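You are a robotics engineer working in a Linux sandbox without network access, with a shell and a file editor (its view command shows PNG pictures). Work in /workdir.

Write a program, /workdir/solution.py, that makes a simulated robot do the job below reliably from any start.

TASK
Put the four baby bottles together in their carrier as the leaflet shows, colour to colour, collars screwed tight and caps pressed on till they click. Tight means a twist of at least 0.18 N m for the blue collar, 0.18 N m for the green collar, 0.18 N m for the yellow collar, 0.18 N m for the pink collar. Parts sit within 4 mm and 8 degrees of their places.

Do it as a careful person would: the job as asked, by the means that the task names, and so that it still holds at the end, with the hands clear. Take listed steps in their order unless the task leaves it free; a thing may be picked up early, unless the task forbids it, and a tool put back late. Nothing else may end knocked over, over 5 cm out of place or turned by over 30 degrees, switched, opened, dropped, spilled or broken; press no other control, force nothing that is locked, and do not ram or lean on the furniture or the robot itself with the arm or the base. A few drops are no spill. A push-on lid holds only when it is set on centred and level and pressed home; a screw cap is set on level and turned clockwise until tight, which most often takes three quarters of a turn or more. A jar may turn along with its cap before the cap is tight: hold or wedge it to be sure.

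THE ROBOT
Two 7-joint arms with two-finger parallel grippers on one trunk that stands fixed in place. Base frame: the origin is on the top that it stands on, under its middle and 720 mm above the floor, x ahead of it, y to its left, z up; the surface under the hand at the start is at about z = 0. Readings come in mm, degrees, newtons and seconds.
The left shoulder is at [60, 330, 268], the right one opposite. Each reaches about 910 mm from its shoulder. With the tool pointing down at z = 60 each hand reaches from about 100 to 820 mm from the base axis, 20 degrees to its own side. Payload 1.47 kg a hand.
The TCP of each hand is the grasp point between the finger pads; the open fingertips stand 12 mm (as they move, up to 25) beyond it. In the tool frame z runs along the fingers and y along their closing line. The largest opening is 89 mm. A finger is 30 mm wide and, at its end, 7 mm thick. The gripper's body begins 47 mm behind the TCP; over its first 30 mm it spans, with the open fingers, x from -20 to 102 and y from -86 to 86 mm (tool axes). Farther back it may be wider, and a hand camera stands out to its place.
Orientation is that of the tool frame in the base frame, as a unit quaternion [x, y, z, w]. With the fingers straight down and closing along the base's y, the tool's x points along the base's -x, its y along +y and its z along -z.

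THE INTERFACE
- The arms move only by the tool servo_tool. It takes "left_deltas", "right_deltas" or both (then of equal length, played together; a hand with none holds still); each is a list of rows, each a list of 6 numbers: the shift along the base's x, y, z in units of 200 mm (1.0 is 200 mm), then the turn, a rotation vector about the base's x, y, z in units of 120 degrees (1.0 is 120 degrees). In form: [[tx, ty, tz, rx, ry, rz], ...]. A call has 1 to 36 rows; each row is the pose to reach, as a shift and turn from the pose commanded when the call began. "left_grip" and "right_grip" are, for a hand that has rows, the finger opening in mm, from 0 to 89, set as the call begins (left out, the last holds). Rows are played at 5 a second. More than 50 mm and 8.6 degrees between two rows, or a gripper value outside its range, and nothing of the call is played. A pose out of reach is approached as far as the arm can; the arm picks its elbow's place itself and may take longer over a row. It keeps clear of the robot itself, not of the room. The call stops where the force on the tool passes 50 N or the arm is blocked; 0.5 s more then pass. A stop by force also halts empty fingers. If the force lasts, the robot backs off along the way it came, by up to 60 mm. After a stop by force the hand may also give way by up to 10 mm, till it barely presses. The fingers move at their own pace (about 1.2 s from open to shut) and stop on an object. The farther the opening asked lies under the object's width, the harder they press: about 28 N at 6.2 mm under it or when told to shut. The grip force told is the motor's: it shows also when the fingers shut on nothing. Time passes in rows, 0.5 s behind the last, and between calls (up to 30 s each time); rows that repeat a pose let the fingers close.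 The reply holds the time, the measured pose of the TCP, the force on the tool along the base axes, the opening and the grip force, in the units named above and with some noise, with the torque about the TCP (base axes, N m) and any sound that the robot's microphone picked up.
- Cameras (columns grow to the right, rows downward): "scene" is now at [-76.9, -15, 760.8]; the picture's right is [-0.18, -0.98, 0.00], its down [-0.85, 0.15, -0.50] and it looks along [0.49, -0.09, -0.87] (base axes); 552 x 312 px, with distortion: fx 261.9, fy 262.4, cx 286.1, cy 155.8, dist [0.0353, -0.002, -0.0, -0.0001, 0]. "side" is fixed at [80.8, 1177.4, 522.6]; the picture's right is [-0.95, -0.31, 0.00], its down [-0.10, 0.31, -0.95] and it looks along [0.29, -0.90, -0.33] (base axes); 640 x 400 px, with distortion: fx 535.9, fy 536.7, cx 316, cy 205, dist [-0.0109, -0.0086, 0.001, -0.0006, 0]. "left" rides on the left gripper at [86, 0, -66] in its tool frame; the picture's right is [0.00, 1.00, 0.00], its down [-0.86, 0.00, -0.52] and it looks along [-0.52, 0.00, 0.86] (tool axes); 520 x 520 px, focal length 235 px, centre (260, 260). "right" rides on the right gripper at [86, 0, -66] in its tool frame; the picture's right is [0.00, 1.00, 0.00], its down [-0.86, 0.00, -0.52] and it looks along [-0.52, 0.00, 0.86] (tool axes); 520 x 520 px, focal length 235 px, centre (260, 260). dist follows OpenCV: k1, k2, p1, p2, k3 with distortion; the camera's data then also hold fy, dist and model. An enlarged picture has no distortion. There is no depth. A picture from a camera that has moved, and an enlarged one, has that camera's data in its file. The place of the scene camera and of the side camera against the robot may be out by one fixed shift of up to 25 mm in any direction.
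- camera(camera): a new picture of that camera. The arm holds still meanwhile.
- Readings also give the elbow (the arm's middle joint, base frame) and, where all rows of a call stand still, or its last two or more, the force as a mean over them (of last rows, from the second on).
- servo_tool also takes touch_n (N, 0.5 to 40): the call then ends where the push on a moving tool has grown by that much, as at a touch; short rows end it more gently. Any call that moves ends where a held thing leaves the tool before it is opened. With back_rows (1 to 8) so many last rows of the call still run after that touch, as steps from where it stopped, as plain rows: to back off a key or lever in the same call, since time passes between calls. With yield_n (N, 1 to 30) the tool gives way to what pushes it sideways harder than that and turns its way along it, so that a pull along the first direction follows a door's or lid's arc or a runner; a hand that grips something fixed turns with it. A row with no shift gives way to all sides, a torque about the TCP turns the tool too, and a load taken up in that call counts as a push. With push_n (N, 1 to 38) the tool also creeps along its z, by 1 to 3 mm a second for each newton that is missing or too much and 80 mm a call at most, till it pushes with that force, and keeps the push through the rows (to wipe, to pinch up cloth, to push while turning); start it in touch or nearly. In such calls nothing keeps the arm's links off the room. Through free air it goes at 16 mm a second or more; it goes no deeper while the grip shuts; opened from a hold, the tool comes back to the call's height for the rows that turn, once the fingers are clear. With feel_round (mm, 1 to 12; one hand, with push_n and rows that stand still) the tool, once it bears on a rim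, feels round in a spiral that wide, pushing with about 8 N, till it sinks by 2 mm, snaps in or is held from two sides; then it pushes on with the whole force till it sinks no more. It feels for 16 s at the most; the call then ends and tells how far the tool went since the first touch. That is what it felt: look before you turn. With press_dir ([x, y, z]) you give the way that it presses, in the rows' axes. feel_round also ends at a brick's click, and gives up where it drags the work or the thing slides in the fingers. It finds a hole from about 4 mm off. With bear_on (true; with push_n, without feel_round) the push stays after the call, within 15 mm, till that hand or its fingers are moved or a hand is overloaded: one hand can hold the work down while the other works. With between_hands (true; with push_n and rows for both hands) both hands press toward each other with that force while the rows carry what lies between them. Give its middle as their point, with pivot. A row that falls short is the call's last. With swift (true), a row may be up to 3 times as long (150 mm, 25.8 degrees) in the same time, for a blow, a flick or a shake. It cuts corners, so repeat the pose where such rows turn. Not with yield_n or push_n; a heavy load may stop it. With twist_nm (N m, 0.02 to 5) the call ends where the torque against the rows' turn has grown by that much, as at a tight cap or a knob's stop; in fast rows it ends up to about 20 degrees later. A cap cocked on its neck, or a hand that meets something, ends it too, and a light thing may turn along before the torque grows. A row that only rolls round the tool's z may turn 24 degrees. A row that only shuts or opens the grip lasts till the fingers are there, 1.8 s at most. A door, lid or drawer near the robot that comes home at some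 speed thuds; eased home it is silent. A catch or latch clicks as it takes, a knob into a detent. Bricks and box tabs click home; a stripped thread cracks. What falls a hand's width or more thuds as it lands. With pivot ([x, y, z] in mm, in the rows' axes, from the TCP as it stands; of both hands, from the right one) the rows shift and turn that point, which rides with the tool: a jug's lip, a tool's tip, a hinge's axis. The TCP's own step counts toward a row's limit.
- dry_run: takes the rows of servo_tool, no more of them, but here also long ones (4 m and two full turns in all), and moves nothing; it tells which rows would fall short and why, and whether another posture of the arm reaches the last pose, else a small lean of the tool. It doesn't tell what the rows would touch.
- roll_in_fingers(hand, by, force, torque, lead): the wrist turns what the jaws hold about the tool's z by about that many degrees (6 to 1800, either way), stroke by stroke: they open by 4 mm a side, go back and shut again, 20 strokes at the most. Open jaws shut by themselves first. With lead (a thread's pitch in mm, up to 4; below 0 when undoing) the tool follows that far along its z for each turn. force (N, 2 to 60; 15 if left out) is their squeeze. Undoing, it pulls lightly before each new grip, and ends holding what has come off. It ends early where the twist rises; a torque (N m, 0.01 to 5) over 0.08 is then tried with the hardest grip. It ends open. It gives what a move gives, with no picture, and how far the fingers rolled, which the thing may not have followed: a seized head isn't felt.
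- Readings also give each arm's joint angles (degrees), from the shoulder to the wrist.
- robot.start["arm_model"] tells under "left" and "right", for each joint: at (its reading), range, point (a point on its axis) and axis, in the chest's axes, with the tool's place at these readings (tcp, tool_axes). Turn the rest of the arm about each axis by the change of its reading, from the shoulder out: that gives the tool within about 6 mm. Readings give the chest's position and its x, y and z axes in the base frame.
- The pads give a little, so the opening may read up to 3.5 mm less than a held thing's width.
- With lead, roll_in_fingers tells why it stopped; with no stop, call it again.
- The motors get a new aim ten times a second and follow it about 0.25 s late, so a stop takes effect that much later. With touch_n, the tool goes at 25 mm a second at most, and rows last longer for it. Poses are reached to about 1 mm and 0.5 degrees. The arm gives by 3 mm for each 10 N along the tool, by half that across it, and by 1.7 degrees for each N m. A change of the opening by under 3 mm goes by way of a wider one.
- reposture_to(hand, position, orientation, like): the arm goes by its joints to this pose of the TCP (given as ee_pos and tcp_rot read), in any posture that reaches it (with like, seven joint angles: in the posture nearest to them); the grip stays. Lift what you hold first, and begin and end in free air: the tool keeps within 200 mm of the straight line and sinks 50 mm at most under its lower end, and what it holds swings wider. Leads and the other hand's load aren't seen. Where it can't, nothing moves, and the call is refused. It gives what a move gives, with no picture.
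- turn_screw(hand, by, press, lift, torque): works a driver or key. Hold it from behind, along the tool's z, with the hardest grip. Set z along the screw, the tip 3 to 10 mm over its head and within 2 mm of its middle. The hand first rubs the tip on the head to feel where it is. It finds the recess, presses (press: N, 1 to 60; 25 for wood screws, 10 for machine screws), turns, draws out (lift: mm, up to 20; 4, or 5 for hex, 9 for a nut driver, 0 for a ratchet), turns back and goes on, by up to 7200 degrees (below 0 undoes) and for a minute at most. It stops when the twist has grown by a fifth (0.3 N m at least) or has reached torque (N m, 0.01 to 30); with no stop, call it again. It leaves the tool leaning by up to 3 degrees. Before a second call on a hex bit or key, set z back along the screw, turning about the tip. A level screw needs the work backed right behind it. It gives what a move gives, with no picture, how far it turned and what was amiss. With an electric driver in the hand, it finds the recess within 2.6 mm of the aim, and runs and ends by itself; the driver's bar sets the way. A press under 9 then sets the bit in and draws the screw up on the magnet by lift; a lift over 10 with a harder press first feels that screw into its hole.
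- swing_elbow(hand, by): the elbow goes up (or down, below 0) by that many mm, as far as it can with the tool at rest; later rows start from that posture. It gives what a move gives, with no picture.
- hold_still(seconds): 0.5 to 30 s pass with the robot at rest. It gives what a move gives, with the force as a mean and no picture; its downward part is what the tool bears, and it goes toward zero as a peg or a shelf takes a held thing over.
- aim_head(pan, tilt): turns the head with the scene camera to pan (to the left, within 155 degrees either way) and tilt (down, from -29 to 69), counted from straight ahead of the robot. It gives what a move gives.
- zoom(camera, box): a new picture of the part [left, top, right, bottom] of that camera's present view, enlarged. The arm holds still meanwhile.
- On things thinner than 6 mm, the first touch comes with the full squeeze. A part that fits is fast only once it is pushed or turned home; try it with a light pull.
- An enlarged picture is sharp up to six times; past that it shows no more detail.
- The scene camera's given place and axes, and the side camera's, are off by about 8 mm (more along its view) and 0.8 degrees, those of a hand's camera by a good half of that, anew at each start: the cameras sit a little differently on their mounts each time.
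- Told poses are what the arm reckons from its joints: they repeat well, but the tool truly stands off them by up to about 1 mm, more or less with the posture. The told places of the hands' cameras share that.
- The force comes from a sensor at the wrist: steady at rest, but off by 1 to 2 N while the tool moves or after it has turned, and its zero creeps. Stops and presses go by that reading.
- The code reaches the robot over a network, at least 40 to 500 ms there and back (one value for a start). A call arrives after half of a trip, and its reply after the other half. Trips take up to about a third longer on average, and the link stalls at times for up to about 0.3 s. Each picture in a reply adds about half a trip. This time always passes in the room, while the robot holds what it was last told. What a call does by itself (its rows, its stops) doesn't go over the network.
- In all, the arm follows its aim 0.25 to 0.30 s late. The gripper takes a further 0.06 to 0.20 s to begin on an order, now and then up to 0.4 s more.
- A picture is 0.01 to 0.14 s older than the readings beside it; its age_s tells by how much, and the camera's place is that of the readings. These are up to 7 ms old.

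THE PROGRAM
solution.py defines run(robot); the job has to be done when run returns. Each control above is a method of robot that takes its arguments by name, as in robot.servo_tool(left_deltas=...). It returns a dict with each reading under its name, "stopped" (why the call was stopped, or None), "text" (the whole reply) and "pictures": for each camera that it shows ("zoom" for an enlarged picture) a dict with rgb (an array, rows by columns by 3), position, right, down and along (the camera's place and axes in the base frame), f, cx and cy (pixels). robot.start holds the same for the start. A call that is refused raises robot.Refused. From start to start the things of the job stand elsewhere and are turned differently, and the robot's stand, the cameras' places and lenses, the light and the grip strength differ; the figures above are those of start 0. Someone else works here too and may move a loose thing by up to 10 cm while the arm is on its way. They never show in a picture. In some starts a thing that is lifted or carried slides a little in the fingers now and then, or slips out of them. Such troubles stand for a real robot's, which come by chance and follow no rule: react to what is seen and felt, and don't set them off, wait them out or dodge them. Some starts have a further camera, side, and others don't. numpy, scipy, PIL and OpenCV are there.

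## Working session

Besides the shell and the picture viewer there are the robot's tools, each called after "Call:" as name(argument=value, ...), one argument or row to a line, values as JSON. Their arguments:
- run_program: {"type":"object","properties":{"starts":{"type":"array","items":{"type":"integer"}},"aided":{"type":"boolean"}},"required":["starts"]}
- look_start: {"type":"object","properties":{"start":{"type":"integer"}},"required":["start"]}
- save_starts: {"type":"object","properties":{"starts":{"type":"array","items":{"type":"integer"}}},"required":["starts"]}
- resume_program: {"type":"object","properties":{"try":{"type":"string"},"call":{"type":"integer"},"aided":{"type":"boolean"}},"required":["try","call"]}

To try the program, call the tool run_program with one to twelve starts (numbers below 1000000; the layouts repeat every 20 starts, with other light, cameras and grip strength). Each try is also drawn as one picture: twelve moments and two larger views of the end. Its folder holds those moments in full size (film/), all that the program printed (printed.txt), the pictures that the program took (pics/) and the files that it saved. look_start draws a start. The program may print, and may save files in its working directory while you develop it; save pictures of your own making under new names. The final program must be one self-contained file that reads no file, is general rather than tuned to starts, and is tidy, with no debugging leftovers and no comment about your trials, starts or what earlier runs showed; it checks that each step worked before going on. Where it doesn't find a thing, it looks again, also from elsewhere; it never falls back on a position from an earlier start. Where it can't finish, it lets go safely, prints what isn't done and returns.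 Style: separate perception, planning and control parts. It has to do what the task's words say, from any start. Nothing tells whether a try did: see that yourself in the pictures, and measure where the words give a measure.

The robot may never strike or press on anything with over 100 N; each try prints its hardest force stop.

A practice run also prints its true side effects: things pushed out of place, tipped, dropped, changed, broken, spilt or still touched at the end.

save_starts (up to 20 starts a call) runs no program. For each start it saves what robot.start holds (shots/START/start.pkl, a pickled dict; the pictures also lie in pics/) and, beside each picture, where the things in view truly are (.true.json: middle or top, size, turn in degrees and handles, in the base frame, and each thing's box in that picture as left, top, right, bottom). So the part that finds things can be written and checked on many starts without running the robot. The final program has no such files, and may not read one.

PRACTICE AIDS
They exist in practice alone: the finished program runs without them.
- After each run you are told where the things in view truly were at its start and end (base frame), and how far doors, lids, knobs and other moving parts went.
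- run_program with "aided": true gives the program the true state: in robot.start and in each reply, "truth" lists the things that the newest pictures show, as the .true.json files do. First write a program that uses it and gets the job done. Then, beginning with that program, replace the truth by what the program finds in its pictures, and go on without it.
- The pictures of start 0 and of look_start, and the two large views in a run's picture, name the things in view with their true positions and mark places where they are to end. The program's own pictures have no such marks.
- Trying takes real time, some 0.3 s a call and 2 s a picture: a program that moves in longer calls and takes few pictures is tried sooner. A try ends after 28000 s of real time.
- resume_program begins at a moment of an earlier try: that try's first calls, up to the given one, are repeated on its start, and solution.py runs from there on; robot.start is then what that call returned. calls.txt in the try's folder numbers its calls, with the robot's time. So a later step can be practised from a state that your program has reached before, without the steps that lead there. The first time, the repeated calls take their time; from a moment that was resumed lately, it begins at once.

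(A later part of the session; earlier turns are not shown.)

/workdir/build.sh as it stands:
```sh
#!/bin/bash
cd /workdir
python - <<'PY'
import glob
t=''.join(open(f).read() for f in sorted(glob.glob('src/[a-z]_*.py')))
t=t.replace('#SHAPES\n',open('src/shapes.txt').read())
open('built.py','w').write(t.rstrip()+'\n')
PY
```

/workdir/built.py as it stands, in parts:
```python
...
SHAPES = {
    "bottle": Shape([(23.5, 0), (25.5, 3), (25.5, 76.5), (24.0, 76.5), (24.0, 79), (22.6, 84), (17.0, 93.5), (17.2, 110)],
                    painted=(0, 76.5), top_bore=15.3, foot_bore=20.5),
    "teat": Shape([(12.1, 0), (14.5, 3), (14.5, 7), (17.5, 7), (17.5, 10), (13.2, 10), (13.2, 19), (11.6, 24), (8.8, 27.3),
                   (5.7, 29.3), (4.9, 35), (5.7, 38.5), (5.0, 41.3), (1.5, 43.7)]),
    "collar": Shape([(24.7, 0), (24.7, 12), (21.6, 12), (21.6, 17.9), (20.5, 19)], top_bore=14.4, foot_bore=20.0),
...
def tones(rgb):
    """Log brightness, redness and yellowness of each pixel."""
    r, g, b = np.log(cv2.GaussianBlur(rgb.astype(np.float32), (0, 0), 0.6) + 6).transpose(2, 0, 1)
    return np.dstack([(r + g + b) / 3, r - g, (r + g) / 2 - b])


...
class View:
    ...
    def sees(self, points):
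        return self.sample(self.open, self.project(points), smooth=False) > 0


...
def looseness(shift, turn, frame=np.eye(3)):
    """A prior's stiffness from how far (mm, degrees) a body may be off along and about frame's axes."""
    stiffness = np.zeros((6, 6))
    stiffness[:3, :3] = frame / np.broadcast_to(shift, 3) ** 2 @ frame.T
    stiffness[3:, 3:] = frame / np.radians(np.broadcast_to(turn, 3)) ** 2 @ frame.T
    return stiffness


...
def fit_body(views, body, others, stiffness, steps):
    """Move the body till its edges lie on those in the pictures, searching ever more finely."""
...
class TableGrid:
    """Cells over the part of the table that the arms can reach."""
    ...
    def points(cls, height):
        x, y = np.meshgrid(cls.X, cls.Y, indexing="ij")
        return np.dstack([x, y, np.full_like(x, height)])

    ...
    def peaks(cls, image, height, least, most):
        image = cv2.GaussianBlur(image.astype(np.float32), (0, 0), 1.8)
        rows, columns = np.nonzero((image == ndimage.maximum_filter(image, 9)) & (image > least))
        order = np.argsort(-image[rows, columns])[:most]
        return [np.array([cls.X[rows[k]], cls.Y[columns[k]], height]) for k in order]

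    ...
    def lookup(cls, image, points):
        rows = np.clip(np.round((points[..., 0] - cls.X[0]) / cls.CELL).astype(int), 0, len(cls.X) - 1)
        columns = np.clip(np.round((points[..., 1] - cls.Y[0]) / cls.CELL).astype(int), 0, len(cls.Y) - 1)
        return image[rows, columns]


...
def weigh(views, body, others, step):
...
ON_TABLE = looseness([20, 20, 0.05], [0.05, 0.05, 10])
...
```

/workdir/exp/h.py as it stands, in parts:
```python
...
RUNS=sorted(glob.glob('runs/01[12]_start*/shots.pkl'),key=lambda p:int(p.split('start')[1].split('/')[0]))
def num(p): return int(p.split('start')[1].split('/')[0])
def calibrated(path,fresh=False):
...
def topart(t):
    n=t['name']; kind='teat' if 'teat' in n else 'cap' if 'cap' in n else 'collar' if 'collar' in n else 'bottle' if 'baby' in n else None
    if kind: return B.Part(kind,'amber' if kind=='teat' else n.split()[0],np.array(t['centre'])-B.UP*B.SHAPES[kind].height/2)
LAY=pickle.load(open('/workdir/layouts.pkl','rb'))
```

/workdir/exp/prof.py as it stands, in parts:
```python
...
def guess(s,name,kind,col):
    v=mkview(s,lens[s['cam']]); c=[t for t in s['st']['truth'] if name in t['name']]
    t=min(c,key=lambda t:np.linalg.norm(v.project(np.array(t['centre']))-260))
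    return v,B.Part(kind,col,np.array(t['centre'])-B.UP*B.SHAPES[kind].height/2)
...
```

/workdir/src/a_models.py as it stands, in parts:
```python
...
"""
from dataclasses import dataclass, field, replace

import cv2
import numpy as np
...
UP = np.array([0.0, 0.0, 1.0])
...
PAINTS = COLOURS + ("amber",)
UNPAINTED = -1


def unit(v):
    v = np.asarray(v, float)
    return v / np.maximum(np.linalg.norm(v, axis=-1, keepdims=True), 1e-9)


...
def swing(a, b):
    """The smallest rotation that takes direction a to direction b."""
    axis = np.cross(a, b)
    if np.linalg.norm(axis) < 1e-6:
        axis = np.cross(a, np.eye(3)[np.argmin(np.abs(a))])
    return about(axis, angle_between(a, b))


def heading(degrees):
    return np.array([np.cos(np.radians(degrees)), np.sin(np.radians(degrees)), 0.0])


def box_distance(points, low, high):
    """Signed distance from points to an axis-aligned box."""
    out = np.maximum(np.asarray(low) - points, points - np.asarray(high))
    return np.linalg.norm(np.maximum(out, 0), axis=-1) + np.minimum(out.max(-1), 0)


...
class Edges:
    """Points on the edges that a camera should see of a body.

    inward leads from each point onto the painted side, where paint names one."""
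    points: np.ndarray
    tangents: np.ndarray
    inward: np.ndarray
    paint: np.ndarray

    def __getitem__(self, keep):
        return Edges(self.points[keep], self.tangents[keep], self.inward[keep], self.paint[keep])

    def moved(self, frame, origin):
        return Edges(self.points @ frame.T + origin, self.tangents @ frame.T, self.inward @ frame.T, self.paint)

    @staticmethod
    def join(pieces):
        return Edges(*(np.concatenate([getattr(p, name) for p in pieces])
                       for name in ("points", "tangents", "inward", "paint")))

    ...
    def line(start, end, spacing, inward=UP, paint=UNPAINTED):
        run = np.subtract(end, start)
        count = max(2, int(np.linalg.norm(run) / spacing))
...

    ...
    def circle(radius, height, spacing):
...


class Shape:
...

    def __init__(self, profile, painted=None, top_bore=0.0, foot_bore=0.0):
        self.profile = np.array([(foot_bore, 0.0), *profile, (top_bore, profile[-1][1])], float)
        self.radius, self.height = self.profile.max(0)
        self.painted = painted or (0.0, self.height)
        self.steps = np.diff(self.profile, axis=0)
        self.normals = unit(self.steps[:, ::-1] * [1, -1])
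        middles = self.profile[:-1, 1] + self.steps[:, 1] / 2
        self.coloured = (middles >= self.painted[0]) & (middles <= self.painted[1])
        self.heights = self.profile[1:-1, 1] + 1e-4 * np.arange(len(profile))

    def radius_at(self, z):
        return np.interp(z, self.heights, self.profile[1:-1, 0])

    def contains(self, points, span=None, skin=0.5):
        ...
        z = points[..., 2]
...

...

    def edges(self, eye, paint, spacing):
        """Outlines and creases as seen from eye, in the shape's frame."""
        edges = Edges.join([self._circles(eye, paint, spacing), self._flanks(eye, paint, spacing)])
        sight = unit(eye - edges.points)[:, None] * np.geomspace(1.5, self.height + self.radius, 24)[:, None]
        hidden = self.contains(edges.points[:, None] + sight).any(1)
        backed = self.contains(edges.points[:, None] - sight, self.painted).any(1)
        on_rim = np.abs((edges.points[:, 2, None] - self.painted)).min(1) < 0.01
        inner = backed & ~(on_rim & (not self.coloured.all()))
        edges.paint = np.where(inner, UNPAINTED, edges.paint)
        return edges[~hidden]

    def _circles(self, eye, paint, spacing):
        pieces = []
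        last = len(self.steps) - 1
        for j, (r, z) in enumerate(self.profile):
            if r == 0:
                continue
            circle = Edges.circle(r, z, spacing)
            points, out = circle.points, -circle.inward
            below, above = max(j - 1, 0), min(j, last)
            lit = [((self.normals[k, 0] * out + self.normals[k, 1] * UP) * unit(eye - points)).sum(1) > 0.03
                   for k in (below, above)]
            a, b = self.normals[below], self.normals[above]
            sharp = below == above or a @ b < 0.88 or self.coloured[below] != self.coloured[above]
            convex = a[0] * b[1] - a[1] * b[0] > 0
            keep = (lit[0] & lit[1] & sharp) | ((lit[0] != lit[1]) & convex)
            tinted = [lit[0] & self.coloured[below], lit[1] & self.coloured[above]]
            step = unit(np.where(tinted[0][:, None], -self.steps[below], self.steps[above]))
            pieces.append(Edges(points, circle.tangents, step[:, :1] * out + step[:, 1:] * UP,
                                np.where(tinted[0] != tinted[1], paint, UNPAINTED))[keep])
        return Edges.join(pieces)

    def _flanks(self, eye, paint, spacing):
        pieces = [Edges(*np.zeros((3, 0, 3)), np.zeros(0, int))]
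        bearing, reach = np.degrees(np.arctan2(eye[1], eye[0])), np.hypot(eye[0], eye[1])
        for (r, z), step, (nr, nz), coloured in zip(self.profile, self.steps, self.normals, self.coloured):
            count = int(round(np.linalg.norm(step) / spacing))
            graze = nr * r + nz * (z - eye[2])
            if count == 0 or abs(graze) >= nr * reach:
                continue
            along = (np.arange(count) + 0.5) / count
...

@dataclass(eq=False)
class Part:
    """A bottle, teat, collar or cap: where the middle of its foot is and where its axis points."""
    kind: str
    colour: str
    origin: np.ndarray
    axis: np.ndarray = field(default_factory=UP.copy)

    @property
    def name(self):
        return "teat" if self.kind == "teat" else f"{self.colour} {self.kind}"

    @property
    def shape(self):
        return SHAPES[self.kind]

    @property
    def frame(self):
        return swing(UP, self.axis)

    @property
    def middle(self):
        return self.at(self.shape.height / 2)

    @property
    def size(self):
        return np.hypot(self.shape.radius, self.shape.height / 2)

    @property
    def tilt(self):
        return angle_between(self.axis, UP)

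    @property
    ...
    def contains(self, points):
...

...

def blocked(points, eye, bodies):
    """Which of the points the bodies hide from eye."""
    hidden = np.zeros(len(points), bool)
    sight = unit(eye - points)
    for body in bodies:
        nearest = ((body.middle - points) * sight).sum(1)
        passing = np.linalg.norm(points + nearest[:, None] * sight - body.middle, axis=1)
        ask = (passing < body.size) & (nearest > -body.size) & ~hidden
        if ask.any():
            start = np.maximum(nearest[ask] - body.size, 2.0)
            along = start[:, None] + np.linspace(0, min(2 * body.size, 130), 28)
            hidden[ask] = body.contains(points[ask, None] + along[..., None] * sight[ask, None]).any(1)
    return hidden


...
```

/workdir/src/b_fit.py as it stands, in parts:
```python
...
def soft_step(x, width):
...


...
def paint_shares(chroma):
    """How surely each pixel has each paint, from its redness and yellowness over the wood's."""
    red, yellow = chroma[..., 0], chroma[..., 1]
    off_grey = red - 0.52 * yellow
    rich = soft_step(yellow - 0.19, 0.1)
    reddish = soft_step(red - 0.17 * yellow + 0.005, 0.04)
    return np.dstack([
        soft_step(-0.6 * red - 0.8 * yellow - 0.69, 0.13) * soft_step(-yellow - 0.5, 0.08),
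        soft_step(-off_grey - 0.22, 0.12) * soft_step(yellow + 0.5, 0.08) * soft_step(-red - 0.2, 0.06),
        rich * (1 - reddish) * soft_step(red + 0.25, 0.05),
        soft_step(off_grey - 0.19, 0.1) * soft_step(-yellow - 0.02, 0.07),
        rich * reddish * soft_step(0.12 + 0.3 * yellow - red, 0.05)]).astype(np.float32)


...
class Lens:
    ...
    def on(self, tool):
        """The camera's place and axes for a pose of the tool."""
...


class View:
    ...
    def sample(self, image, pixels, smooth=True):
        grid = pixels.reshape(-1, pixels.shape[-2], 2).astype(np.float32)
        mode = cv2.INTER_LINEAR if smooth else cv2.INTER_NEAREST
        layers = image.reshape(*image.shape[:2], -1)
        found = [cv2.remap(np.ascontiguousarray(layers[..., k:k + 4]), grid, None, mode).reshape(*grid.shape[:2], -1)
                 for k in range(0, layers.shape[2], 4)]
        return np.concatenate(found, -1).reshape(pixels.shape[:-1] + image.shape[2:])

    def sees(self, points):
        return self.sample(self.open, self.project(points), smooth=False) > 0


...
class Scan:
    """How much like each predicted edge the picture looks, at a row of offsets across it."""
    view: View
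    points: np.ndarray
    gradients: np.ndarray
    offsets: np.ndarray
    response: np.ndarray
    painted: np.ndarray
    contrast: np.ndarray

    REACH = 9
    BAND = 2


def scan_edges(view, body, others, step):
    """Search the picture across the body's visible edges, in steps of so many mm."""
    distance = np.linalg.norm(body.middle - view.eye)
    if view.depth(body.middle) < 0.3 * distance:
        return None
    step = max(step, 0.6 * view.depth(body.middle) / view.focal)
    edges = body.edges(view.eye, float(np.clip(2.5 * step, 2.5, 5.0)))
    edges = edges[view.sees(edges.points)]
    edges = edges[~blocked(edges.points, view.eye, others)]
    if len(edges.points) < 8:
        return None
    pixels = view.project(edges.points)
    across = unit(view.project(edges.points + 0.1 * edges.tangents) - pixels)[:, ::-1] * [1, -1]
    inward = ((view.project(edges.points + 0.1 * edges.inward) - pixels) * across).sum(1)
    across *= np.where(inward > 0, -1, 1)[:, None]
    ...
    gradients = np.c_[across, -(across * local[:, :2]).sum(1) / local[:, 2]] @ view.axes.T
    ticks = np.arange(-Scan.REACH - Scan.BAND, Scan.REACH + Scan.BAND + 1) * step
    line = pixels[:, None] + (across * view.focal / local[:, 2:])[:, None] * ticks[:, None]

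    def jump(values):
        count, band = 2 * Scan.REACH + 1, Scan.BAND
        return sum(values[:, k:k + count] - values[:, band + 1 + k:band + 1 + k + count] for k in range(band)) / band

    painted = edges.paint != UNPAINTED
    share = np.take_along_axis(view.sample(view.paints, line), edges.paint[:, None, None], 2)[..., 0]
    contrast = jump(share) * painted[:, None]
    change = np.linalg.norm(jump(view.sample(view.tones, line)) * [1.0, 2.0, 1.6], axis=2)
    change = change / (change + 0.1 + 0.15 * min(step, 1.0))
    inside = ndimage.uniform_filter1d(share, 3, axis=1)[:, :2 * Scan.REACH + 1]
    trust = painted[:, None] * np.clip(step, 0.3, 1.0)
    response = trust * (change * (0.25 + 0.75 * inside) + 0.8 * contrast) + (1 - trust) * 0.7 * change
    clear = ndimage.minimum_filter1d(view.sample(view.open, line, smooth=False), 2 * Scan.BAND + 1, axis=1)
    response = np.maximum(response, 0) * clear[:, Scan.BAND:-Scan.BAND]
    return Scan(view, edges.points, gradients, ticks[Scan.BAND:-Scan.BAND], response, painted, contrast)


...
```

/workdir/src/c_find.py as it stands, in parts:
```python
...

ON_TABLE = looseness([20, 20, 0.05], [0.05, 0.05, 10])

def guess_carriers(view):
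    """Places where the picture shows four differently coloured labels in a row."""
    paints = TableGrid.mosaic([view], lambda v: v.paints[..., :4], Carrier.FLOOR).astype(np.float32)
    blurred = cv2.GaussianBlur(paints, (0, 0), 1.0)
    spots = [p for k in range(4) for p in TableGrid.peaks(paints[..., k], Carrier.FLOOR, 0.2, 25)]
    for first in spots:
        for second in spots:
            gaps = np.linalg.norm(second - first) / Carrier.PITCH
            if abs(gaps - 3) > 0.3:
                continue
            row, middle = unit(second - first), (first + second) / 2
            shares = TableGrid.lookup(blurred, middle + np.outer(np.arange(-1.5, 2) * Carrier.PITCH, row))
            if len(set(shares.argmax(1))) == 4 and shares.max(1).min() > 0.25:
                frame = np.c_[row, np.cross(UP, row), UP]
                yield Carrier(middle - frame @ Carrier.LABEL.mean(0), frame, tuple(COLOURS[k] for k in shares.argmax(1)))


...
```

View /workdir/view/a.png

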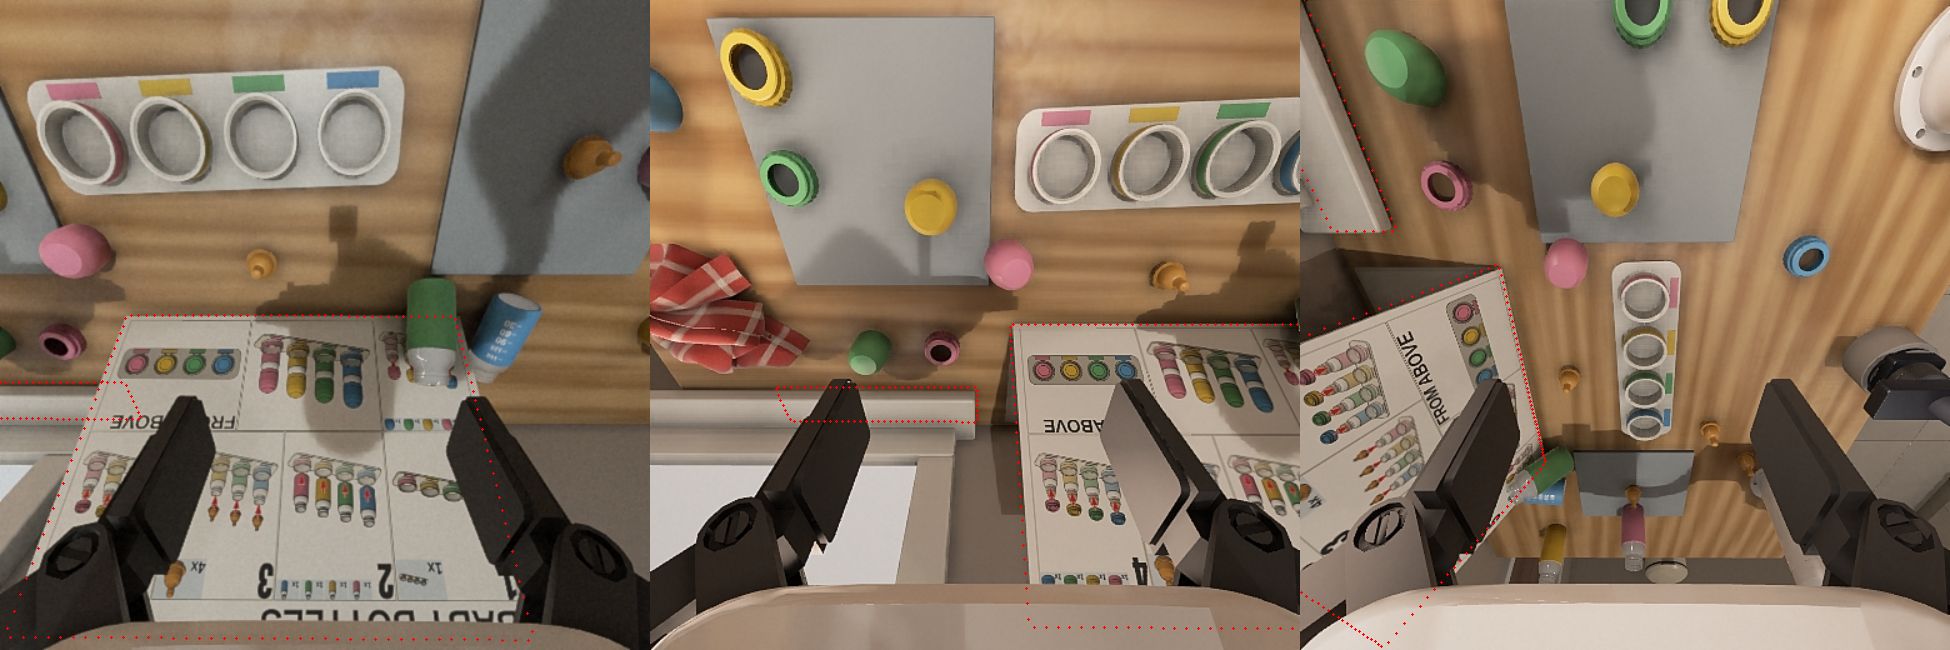

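```bash
cd /workdir && python - <<'E'
t=open('src/a_models.py').read()
t=t.replace('''def blocked(points, eye, bodies):''','''@dataclass(eq=False)
class Leaflet:
    """The leaflet on its stand, with the wall and the window behind it.

    origin is the middle of its foot; x leads to the wall."""
    origin: np.ndarray
    frame: np.ndarray

    HALF_WIDTH = 210.0
    SLOPE = np.array([np.sin(np.radians(28)), 0.0, np.cos(np.radians(28))])
    BOXES = (((190, -2e3, -1e3), (2e3, 2e3, 2e3)), ((160, -2e3, 0), (2e3, -230, 2e3)), ((112, -2e3, 0), (2e3, -230, 40)))

    @property
    def middle(self):
        return self.origin

    def moved(self, rotation, shift):
        return replace(self, origin=rotation @ self.origin + shift, frame=rotation @ self.frame)

    def distance(self, points):
        local = (points - self.origin) @ self.frame
        block = box_distance(local, (0, -self.HALF_WIDTH, -50), (400, self.HALF_WIDTH, 280))
        board = np.maximum(block, local @ np.cross(self.SLOPE, [0, 1, 0]))
        return np.min([board] + [box_distance(local, *box) for box in self.BOXES], axis=0)

    def edges(self, eye, spacing):
        corners = np.outer([-1, 1], [0, self.HALF_WIDTH, 0])
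        lines = [Edges.line(*corners, 2 * spacing)] + [Edges.line(c, c + 250 * self.SLOPE, 2 * spacing) for c in corners]
        return Edges.join(lines).moved(self.frame, self.origin)


def blocked(points, eye, bodies):''')
open('src/a_models.py','w').write(t)
E
cat > src/d_find.py <<'E'


class Ground:
    """What covers the table: bare wood, a mat, or cloth."""
    MAT, CLOTH = 8.0, 25.0

    def __init__(self, views):
        def layers(view):
            red, yellow = view.tones[..., 1], view.tones[..., 2]
            wood = (np.abs(red - 0.3 * yellow) < 0.09) & (np.abs(yellow) < 0.25)
            return np.dstack([wood, red - 0.3 * yellow > 0.25, yellow < -0.35]).astype(np.float32)

        def patches(mask, size):
            kernel = cv2.getStructuringElement(cv2.MORPH_ELLIPSE, (size, size))
            mask = cv2.morphologyEx(mask.astype(np.uint8), cv2.MORPH_CLOSE, np.ones((5, 5), np.uint8))
            labels, _ = ndimage.label(mask)
            return np.isin(labels, labels[cv2.erode(mask, kernel) > 0]) & (mask > 0)

        self.wood, red, grey = TableGrid.mosaic(views, layers, 0.0).transpose(2, 0, 1)
        self.heights = np.maximum(self.MAT * patches(grey > 0.6, 25), self.CLOTH * patches(red > 0.5, 19))

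    def height(self, points):
        return TableGrid.lookup(self.heights, points)

    def bare_places(self, room):
        """Points of the table with that many mm of bare wood all round."""
        free = ndimage.distance_transform_edt(self.wood > 0.6) * TableGrid.CELL > room
        return TableGrid.points(0.0)[::8, ::8][free[::8, ::8]]


def find_leaflet(views, ground):
    """The leaflet: a wide, deep patch that is not wood, with wood before it and to both sides."""
    x, y = np.meshgrid(*[np.arange(-260, 261, TableGrid.CELL)] * 2, indexing="ij")
    half = Leaflet.HALF_WIDTH
    zones = ((x < 0) & (x > -20) & (abs(y) < half), (x > 0) & (x < 130) & (abs(y) < half),
             (x > 0) & (x < 20) & (abs(y) < half), (x > 0) & (x < 30) & (abs(y) > half) & (abs(y) < half + 24))
    template = sum(weight * zone / zone.sum() for weight, zone in zip((1, -1, -1, 1), zones))
    match = cv2.filter2D(ground.wood, -1, template)
    foot = TableGrid.points(0.0)[np.unravel_index(match.argmax(), match.shape)]
    return fit_body(views, Leaflet(foot, np.eye(3)), (), ON_TABLE, (2.0, 1.2))


def resting(kind, colour, spot, axis):
    """A part with that axis, lying low on the table with the middle of its paint over spot."""
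    part = Part(kind, colour, spot - np.mean(SHAPES[kind].painted) * axis, axis)
    return part.moved(np.eye(3), (Ground.MAT / 2 - part.lowest) * UP)


def best_views(views, point, count):
    """The pictures that show a place largest."""
    seeing = [v for v in views if v.sees(point + np.array([[0, 0, -12], [0, 0, 12]])).any()]
    return sorted(seeing, key=lambda v: np.linalg.norm(point - v.eye) / v.focal)[:count]


@dataclass
class Sighting:
    part: Part
    score: float


def sight(views, guess, others, tilt, steps=(3.0, 2.0, 1.2)):
    """Fit a guessed part to the pictures and tell how well it then agrees with them."""
    views = best_views(views, guess.middle, 4)
    part = fit_body(views, guess, others, looseness([15, 15, 5], tilt), steps)
    evidence = weigh(views, part, others, 1.5)
    return Sighting(part, evidence.score * min(1.0, evidence.points / 25) * (-5 < part.lowest))


def overlapping(a, b):
    return b.distance(a.origin + np.outer(np.linspace(0.15, 0.85, 5) * a.shape.height, a.axis)).min() < 0.4 * a.shape.radius


class PartSearch:
    """Looks in pictures for some of the parts, beside those whose places are known."""
    STANDING = (UP, -UP)
    FALLEN = ([heading(a) for a in range(0, 360, 30)] + [unit(heading(a) + UP) for a in range(0, 360, 45)])
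    SURE, LEAST = 0.62, 0.33

    def __init__(self, views, known, allowed):
        self.views, self.known = views, list(known)
        self.spots = {colour: [] for colour in PAINTS}
        for height in (20.0, 45.0):
            mosaic = TableGrid.mosaic(views, lambda v: v.paints, height)
            for k, colour in enumerate(PAINTS):
                for spot in TableGrid.peaks(mosaic[..., k], height, 0.12, 40):
                    if allowed(spot) and all(np.linalg.norm((spot - s)[:2]) > 14 for s in self.spots[colour]):
                        self.spots[colour].append(spot)

    def find(self, wanted):
        """The parts seen of those wanted, which are (kind, colour) pairs."""
        sightings = self._try(set(wanted), self.STANDING, 2.0, self.known)
        sure = [s.part for s in self._choose(sightings, wanted) if s.score > self.SURE]
        others = self.known + sure
        missing = {w for w in wanted if wanted.count(w) > sum((p.kind, p.colour) == w for p in sure)}
        sightings += self._try(missing, self.STANDING, 8.0, others) + self._try(missing, self.FALLEN, 15.0, others)
        chosen = self._choose(sightings, wanted)
        parts = [s.part for s in chosen]
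        return [sight(self.views, p, self.known + [o for o in parts if o is not p], 6.0, (1.2, 0.8)) for p in parts]

    def _try(self, sorts, axes, tilt, others):
        parts = [o for o in others if isinstance(o, Part)]
        sightings = []
        for kind, colour in sorts:
            spots = [s for s in self.spots[colour] if all(p.distance(s[None])[0] > 8 for p in parts)]
            for spot in spots[:10]:
                rough = [sight(self.views, resting(kind, colour, spot, axis), others, tilt, (3.5,)) for axis in axes]
                for first in sorted(rough, key=lambda s: -s.score)[:3]:
                    if first.score > 0.1:
                        sightings.append(sight(self.views, first.part, others, tilt))
        return sightings

    def _choose(self, sightings, wanted):
        open_sorts, chosen = list(wanted), []
        taken = [k for k in self.known if isinstance(k, Part)]
        for sighting in sorted(sightings, key=lambda s: -s.score):
            part = sighting.part
            if (sighting.score > self.LEAST and (part.kind, part.colour) in open_sorts
                    and not any(overlapping(part, other) for other in taken)):
                open_sorts.remove((part.kind, part.colour))
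                taken.append(part)
                chosen.append(sighting)
        return chosen
E
./build.sh; cat > exp/t_find.py <<'E'
from h import *
W=[(k,c) for k in ('bottle','collar','cap') for c in B.COLOURS]+[('teat','amber')]*4
for p in RUNS:
    if len(sys.argv)>1 and str(num(p)) not in sys.argv[1:]: continue
    S,V,lens,c=calibrated(p); V=[v for v in V if v.focal<240]; t=time.time()
    g=B.Ground(V); L=B.find_leaflet(V,g); L2=B.fit_body(V,L,(),B.looseness([5,5,.5],[.1,3,1]),(2,1,.7)); t1=time.time()
    ok=lambda s: L.distance(s[None])[0]>-5 and (c.distance(s[None]*[1,1,0])[0]>0)
    F=B.PartSearch(V,[c],ok).find(W); T=[t for t in LAY[num(p)] if topart(t)]; out=[];E=[]
    for f in F:
        m=[t for t in T if topart(t).name==f.part.name]
        if not m: out.append(f'({f.part.name} {f.score:.2f} t{f.part.tilt:.0f})') if f.score<.6 or f.part.tilt>5 else 0; continue
        tt=min(m,key=lambda t:np.linalg.norm(t['centre']-f.part.middle)); e=f.part.middle-tt['centre']; E.append(e)
        if np.linalg.norm(e)>3 or abs(f.part.tilt-tt['tilt'])>4 or f.score<.55: out.append(f"[{f.part.name} {f.score:.2f} {e.round(0)} t{f.part.tilt:.0f}/{tt['tilt']}]")
    print(num(p),L.origin[:2].round(),'yaw %.1f lean %.1f'%(np.degrees(L.frame[1,0]),np.degrees(L2.frame[0,2])),len(F),'%.1f %.1fs'%(t1-t,time.time()-t1),np.median(np.abs(E),0),*out)
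E
python exp/t_find.py
```

```text
Still running in the background as job /tmp/bash_jobs.1000/6fda4bfcd5a2 (pid 2992).
```

```bash
cd /workdir && cat /tmp/bash_jobs.1000/6fda4bfcd5a2/stdout; kill -- -$(cat /tmp/bash_jobs.1000/6fda4bfcd5a2/pid); timeout 300 python -m cProfile -s cumtime exp/t_find.py 9 2>&1 | head -45 | cut -c1-200
```

```text
9 [545.  70.] yaw 0.0 lean 0.9 15 0.2 78.1s [0.53 0.36 1.59] [green cap 0.81 [ 2. -1. -4.] t1/0] (pink cap 0.84 t10) [blue bottle 0.76 [-33.   5.  -2.] t92/90] [yellow collar 0.76 [107. 140.  10.] t2/
         47344391 function calls (47327741 primitive calls) in 78.945 seconds

   Ordered by: cumulative time

   ncalls  tottime  percall  cumtime  percall filename:lineno(function)
    413/1    0.005    0.000   79.056   79.056 {built-in method builtins.exec}
        1    0.001    0.001   79.056   79.056 t_find.py:1(<module>)
        1    0.000    0.000   77.812   77.812 built.py:811(find)
     1759    0.054    0.000   77.392    0.044 built.py:783(sight)
        3    0.010    0.003   76.797   25.599 built.py:822(_try)
    15900    2.720    0.000   69.209    0.004 built.py:499(scan_edges)
     1761    0.050    0.000   47.450    0.027 built.py:582(fit_body)
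    11923    0.039    0.000   40.179    0.003 built.py:586(<genexpr>)
    15850    0.118    0.000   35.073    0.002 built.py:249(edges)
    15850    1.672    0.000   32.523    0.002 built.py:136(edges)
     1759    0.099    0.000   29.347    0.017 built.py:646(weigh)
     8267    0.030    0.000   29.099    0.004 built.py:647(<genexpr>)
    81235    0.856    0.000   21.379    0.000 built.py:472(sample)
    15850    4.845    0.000   19.084    0.001 built.py:147(_circles)
    97150   18.461    0.000   18.461    0.000 {built-in method numpy.ascontiguousarray}
   142604    2.056    0.000    8.911    0.000 built.py:89(circle)
    15850    2.791    0.000    7.930    0.001 built.py:168(_flanks)
   172756    2.105    0.000    6.852    0.000 numeric.py:1556(cross)
     2531    0.618    0.000    6.457    0.003 built.py:551(solve_edges)
   683503    1.932    0.000    5.505    0.000 built.py:24(unit)
    56322    2.073    0.000    5.464    0.000 built.py:536(match_edges)
   985043    2.734    0.000    5.431    0.000 _linalg.py:2623(norm)
    15900    1.561    0.000    4.431    0.000 built.py:338(blocked)
   518268    1.152    0.000    4.283    0.000 numeric.py:1482(moveaxis)
  1521634    3.258    0.000    3.258    0.000 {method 'reduce' of 'numpy.ufunc' objects}
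  1036541    1.664    0.000    2.598    0.000 numeric.py:1420(normalize_axis_tuple)
    19345    0.020    0.000    2.520    0.000 built.py:213(frame)
    19345    0.111    0.000    2.499    0.000 built.py:38(swing)
    56322    0.353    0.000    2.071    0.000 _arraypad_impl.py:544(pad)
    39765    1.358    0.000    2.060    0.000 built.py:113(contains)
    97150    1.772    0.000    1.772    0.000 {remap}
   299856    0.815    0.000    1.520    0.000 _shape_base_impl.py:1211(tile)
   190254    1.292    0.000    1.316    0.000 built.py:66(__getitem__)
    81557    1.268    0.000    1.278    0.000 built.py:467(project)
   171344    0.200    0.000    1.243    0.000 fromnumeric.py:2241(clip)
       58    0.003    0.000    1.218    0.021 __init__.py:1(<module>)
    15850    0.401    0.000    1.133    0.000 function_base.py:310(geomspace)
   233506    0.173    0.000    1.132    0.000 fromnumeric.py:51(_wrapfunc)
    33490    0.118    0.000    1.087    0.000 built.py:480(sees)
```

```bash
cd /workdir && python - <<'E'
t=open('src/a_models.py').read()
a=t.index('    def edges(self, eye, paint, spacing):\n        """Outlines'); b=t.index('#SHAPES')
t=t[:a]+'''    def edges(self, eye, paint, spacing):
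        """Outlines and creases as seen from eye, in the shape's frame."""
        edges = Edges.join([self._circles(eye, paint, spacing), self._flanks(eye, paint, spacing)])
        sight = unit(eye - edges.points)[:, None] * self.sight_steps[:, None]
        hidden = self.contains(edges.points[:, None] + sight).any(1)
        backed = self.contains(edges.points[:, None] - sight, self.painted).any(1)
        rim = np.abs(edges.points[:, 2, None] - self.painted).min(1) < 0.01
        hole = np.hypot(*edges.points[:, :2].T) < self.hole + 0.01
        edges.paint = np.where(backed & ~(rim & (hole | (not self.coloured.all()))), UNPAINTED, edges.paint)
        return edges[~hidden]

    @cache
    def _rings(self, spacing):
        """Points round every corner of the profile, with the faces below and above each."""
        rings = [(j, Edges.circle(r, z, spacing)) for j, (r, z) in enumerate(self.profile) if r > 0]
        corner = np.concatenate([np.full(len(ring.points), j) for j, ring in rings])
        return Edges.join([ring for _, ring in rings]), np.clip([corner - 1, corner], 0, len(self.steps) - 1)

    def _circles(self, eye, paint, spacing):
        rings, faces = self._rings(spacing)
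        out, sight = -rings.inward, unit(eye - rings.points)
        normals = self.normals[faces]
        lit = normals[..., 0] * (out * sight).sum(1) + normals[..., 1] * sight[:, 2] > 0.03
        (ar, az), (br, bz) = normals.transpose(0, 2, 1)
        coloured = self.coloured[faces]
        free = faces[0] == faces[1]
        sharp = free | (ar * br + az * bz < 0.88) | (coloured[0] != coloured[1])
        outline = (lit[0] != lit[1]) & (ar * bz - az * br > 0)
        shown = lit & ~(free & [faces[0] == 0, faces[0] != 0])
        tinted = shown & coloured
        from_below = np.where(tinted.any(0), tinted[0], shown[0])
        step = unit(np.where(from_below[:, None], -self.steps[faces[0]], self.steps[faces[1]]))
        paints = np.select([tinted[0] != tinted[1], outline], [paint, self.bare], UNPAINTED)
        return Edges(rings.points, rings.tangents, step[:, :1] * out + step[:, 1:] * UP,
                     paints)[(lit.all(0) & sharp) | outline]

    @cache
    def _meridian(self, spacing):
        """Points along the profile and the face that each lies on."""
        counts = np.round(np.linalg.norm(self.steps, axis=1) / spacing).astype(int)
        faces = np.repeat(np.arange(len(counts)), counts)
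        along = np.concatenate([(np.arange(n) + 0.5) / max(n, 1) for n in counts])
        return self.profile[faces] + along[:, None] * self.steps[faces], faces

    def _flanks(self, eye, paint, spacing):
        places, faces = self._meridian(spacing)
        graze = ((places - [0, eye[2]]) * self.normals[faces]).sum(1)
        span = self.normals[faces, 0] * np.hypot(eye[0], eye[1])
        keep = np.tile(np.nonzero(np.abs(graze) < span)[0], 2)
        places, faces = places[keep], faces[keep]
        turn = np.arctan2(eye[1], eye[0]) + np.repeat([-1, 1], len(keep) // 2) * np.arccos(graze[keep] / span[keep])
        out = np.stack([np.cos(turn), np.sin(turn), 0 * turn], 1)
        points, tangents, inward = (flat[:, :1] * out + flat[:, 1:] * UP
                                    for flat in (places, unit(self.steps[faces]), -self.normals[faces]))
        return Edges(points, tangents, inward, np.where(self.coloured[faces], paint, self.bare))


'''+t[b:]
t=t.replace("from dataclasses import dataclass, field, replace\n","from dataclasses import dataclass, field, replace\nfrom functools import cache, cached_property\n")
t=t.replace("UNPAINTED = -1\n","GLASS, UNPAINTED = len(PAINTS), -1\n")
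t=t.replace("def __init__(self, profile, painted=None, top_bore=0.0, foot_bore=0.0):","def __init__(self, profile, painted=None, top_bore=0.0, foot_bore=0.0, bare=UNPAINTED):")
t=t.replace("        self.heights = self.profile[1:-1, 1] + 1e-4 * np.arange(len(profile))\n","""        self.heights = self.profile[1:-1, 1] + 1e-4 * np.arange(len(profile))
        self.hole, self.bare = max(top_bore, foot_bore), bare
        self.sight_steps = np.geomspace(1.5, self.height + self.radius, 16)
""")
t=t.replace("    @property\n    def frame(self):\n        return swing(UP, self.axis)","    @cached_property\n    def frame(self):\n        return swing(UP, self.axis)")
open('src/a_models.py','w').write(t)
t=open('src/shapes.txt').read().replace("foot_bore=20.5)","foot_bore=20.5, bare=GLASS)"); open('src/shapes.txt','w').write(t)
t=open('src/b_fit.py').read()
t=t.replace("""        rich * reddish * soft_step(0.12 + 0.3 * yellow - red, 0.05)]).astype(np.float32)""","""        rich * reddish * soft_step(0.12 + 0.3 * yellow - red, 0.05),
        soft_step(-yellow - 0.22, 0.08) * soft_step(yellow + 0.85, 0.1) * soft_step(0.16 - np.abs(off_grey), 0.05)
    ]).astype(np.float32)""").replace("How surely each pixel has each paint,","How surely each pixel has each paint or is glass,")
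a=t.index("        layers = image.reshape("); b=t.index("    def sees(")
t=t[:a]+"        return cv2.remap(image, grid, None, mode).reshape(pixels.shape[:-1] + image.shape[2:])\n\n"+t[b:]
t=t.replace("float(np.clip(2.5 * step, 2.5, 5.0))","float(np.clip(np.round(2.5 * step), 2.5, 5.0))")
t=t.replace("""    painted = edges.paint != UNPAINTED
    share =""","""    painted = (edges.paint != UNPAINTED) & (edges.paint != GLASS)
    share =""")
t=t.replace("    painted: np.ndarray\n    contrast: np.ndarray\n","    paint: np.ndarray\n    contrast: np.ndarray\n    inside: np.ndarray\n")
t=t.replace("response, painted, contrast)","response, edges.paint, contrast, inside)")
open('src/b_fit.py','w').write(t)
t=open('src/c_find.py').read()
a=t.index('@dataclass\nclass Evidence'); b=t.index('ON_TABLE =')
t=t[:a]+'''@dataclass
class Evidence:
    """How well a body's edges agree with the pictures.

    outline: how cleanly its paint ends where it should, and how much of its glass is there;
    creases: the share of its other edges that are there; points: how much outline was in sight."""
    outline: float = 0.0
    creases: float = 0.0
    points: int = 0

    @property
    def score(self):
        return 0.75 * self.outline + 0.25 * self.creases


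def weigh(views, body, others, step):
    scans = [s for s in (scan_edges(v, body, others, step) for v in views) if s]
    if not scans:
        return Evidence()
    paint, contrast, inside, response = (np.concatenate([getattr(s, name) for s in scans])
                                         for name in ("paint", "contrast", "inside", "response"))
    near = slice(Scan.REACH - 1, Scan.REACH + 2)
    outline = np.where(paint == GLASS, inside[:, Scan.REACH - 1], contrast[:, near].max(1))[paint != UNPAINTED]
    sharp = (response[:, near].max(1) > 0.1) & (np.abs(response[:, 5:-5].argmax(1) + 5 - Scan.REACH) <= 1)
    creases = sharp[(paint == UNPAINTED) | (paint == GLASS)]
    return Evidence(float(outline.sum() / (len(outline) + 3)), float((creases.sum() + 2) / (len(creases) + 4)), len(outline))


'''+t[b:]
t=t.replace("lambda v: v.paints[..., :4]","lambda v: v.paints")
t=t.replace("Carrier.FLOOR).astype(np.float32)\n","Carrier.FLOOR)[..., :4].astype(np.float32)\n")
open('src/c_find.py','w').write(t)
E
./build.sh; cat > exp/v9.py <<'E'
from h import *
S,V,lens,c=calibrated(RUNS[8]); V=[v for v in V if v.focal<240]
for t in LAY[9]:
    p=topart(t)
    if not p or t['tilt']>5: continue
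    row=[]
    for kind in (['teat'] if p.kind=='teat' else ['bottle','collar','cap']):
        for ax in (B.UP,-B.UP):
            s=B.sight(V,B.resting(kind,p.colour,p.middle,ax),[c],2.); e=B.weigh(B.best_views(V,p.middle,4),s.part,[c],1.5); row.append('%s%s %.2f/%.2f/z%.0f'%(kind[:3],'+-'[int(ax[2]<0)],e.outline,e.creases,s.part.lowest))
    print(p.name.ljust(14),*row,sep='  ')
t=time.time(); [B.sight(V,p,[c],2.) for _ in range(10)]; print((time.time()-t)/10)
E
python exp/v9.py
```

```text
teat            tea+ 0.65/0.38/z5  tea- 0.56/0.40/z-11
teat            tea+ 0.49/0.50/z-1  tea- 0.32/0.32/z-6
yellow bottle   bot+ 0.66/0.77/z1  bot- 0.13/0.38/z1  col+ 0.29/0.31/z3  col- 0.29/0.27/z1  cap+ 0.42/0.22/z3  cap- 0.32/0.41/z-1
teat            tea+ 0.59/0.48/z-1  tea- 0.47/0.38/z-10
pink bottle     bot+ 0.66/0.66/z8  bot- 0.26/0.42/z-12  col+ 0.18/0.35/z0  col- 0.27/0.29/z6  cap+ 0.42/0.22/z13  cap- 0.31/0.25/z2
teat            tea+ 0.75/0.44/z-1  tea- 0.54/0.39/z-14
blue collar     bot+ 0.29/0.21/z1  bot- 0.12/0.35/z1  col+ 0.72/0.22/z-2  col- 0.51/0.49/z-5  cap+ 0.44/0.31/z4  cap- 0.33/0.40/z-5
blue cap        bot+ 0.30/0.26/z-0  bot- 0.26/0.29/z-3  col+ 0.42/0.13/z4  col- 0.37/0.35/z-4  cap+ 0.75/0.67/z-5  cap- 0.39/0.45/z-13
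green collar    bot+ 0.48/0.30/z5  bot- 0.30/0.27/z-16  col+ 0.89/0.14/z7  col- 0.57/0.45/z1  cap+ 0.79/0.47/z-10  cap- 0.45/0.46/z-5
green cap       bot+ 0.49/0.27/z-5  bot- 0.14/0.29/z1  col+ 0.40/0.13/z2  col- 0.43/0.42/z-4  cap+ 0.85/0.68/z-4  cap- 0.51/0.41/z-13
yellow collar   bot+ 0.35/0.21/z6  bot- 0.24/0.28/z-11  col+ 0.79/0.20/z3  col- 0.66/0.34/z-2  cap+ 0.64/0.30/z-5  cap- 0.47/0.26/z-6
yellow cap      bot+ 0.57/0.15/z4  bot- 0.32/0.17/z-9  col+ 0.67/0.12/z18  col- 0.57/0.51/z10  cap+ 0.95/0.21/z2  cap- 0.56/0.45/z-15
pink collar     bot+ 0.44/0.19/z-3  bot- 0.00/0.33/z4  col+ 0.81/0.11/z-1  col- 0.56/0.40/z-6  cap+ 0.51/0.14/z-0  cap- 0.38/0.38/z-9
0.021580886840820313
```

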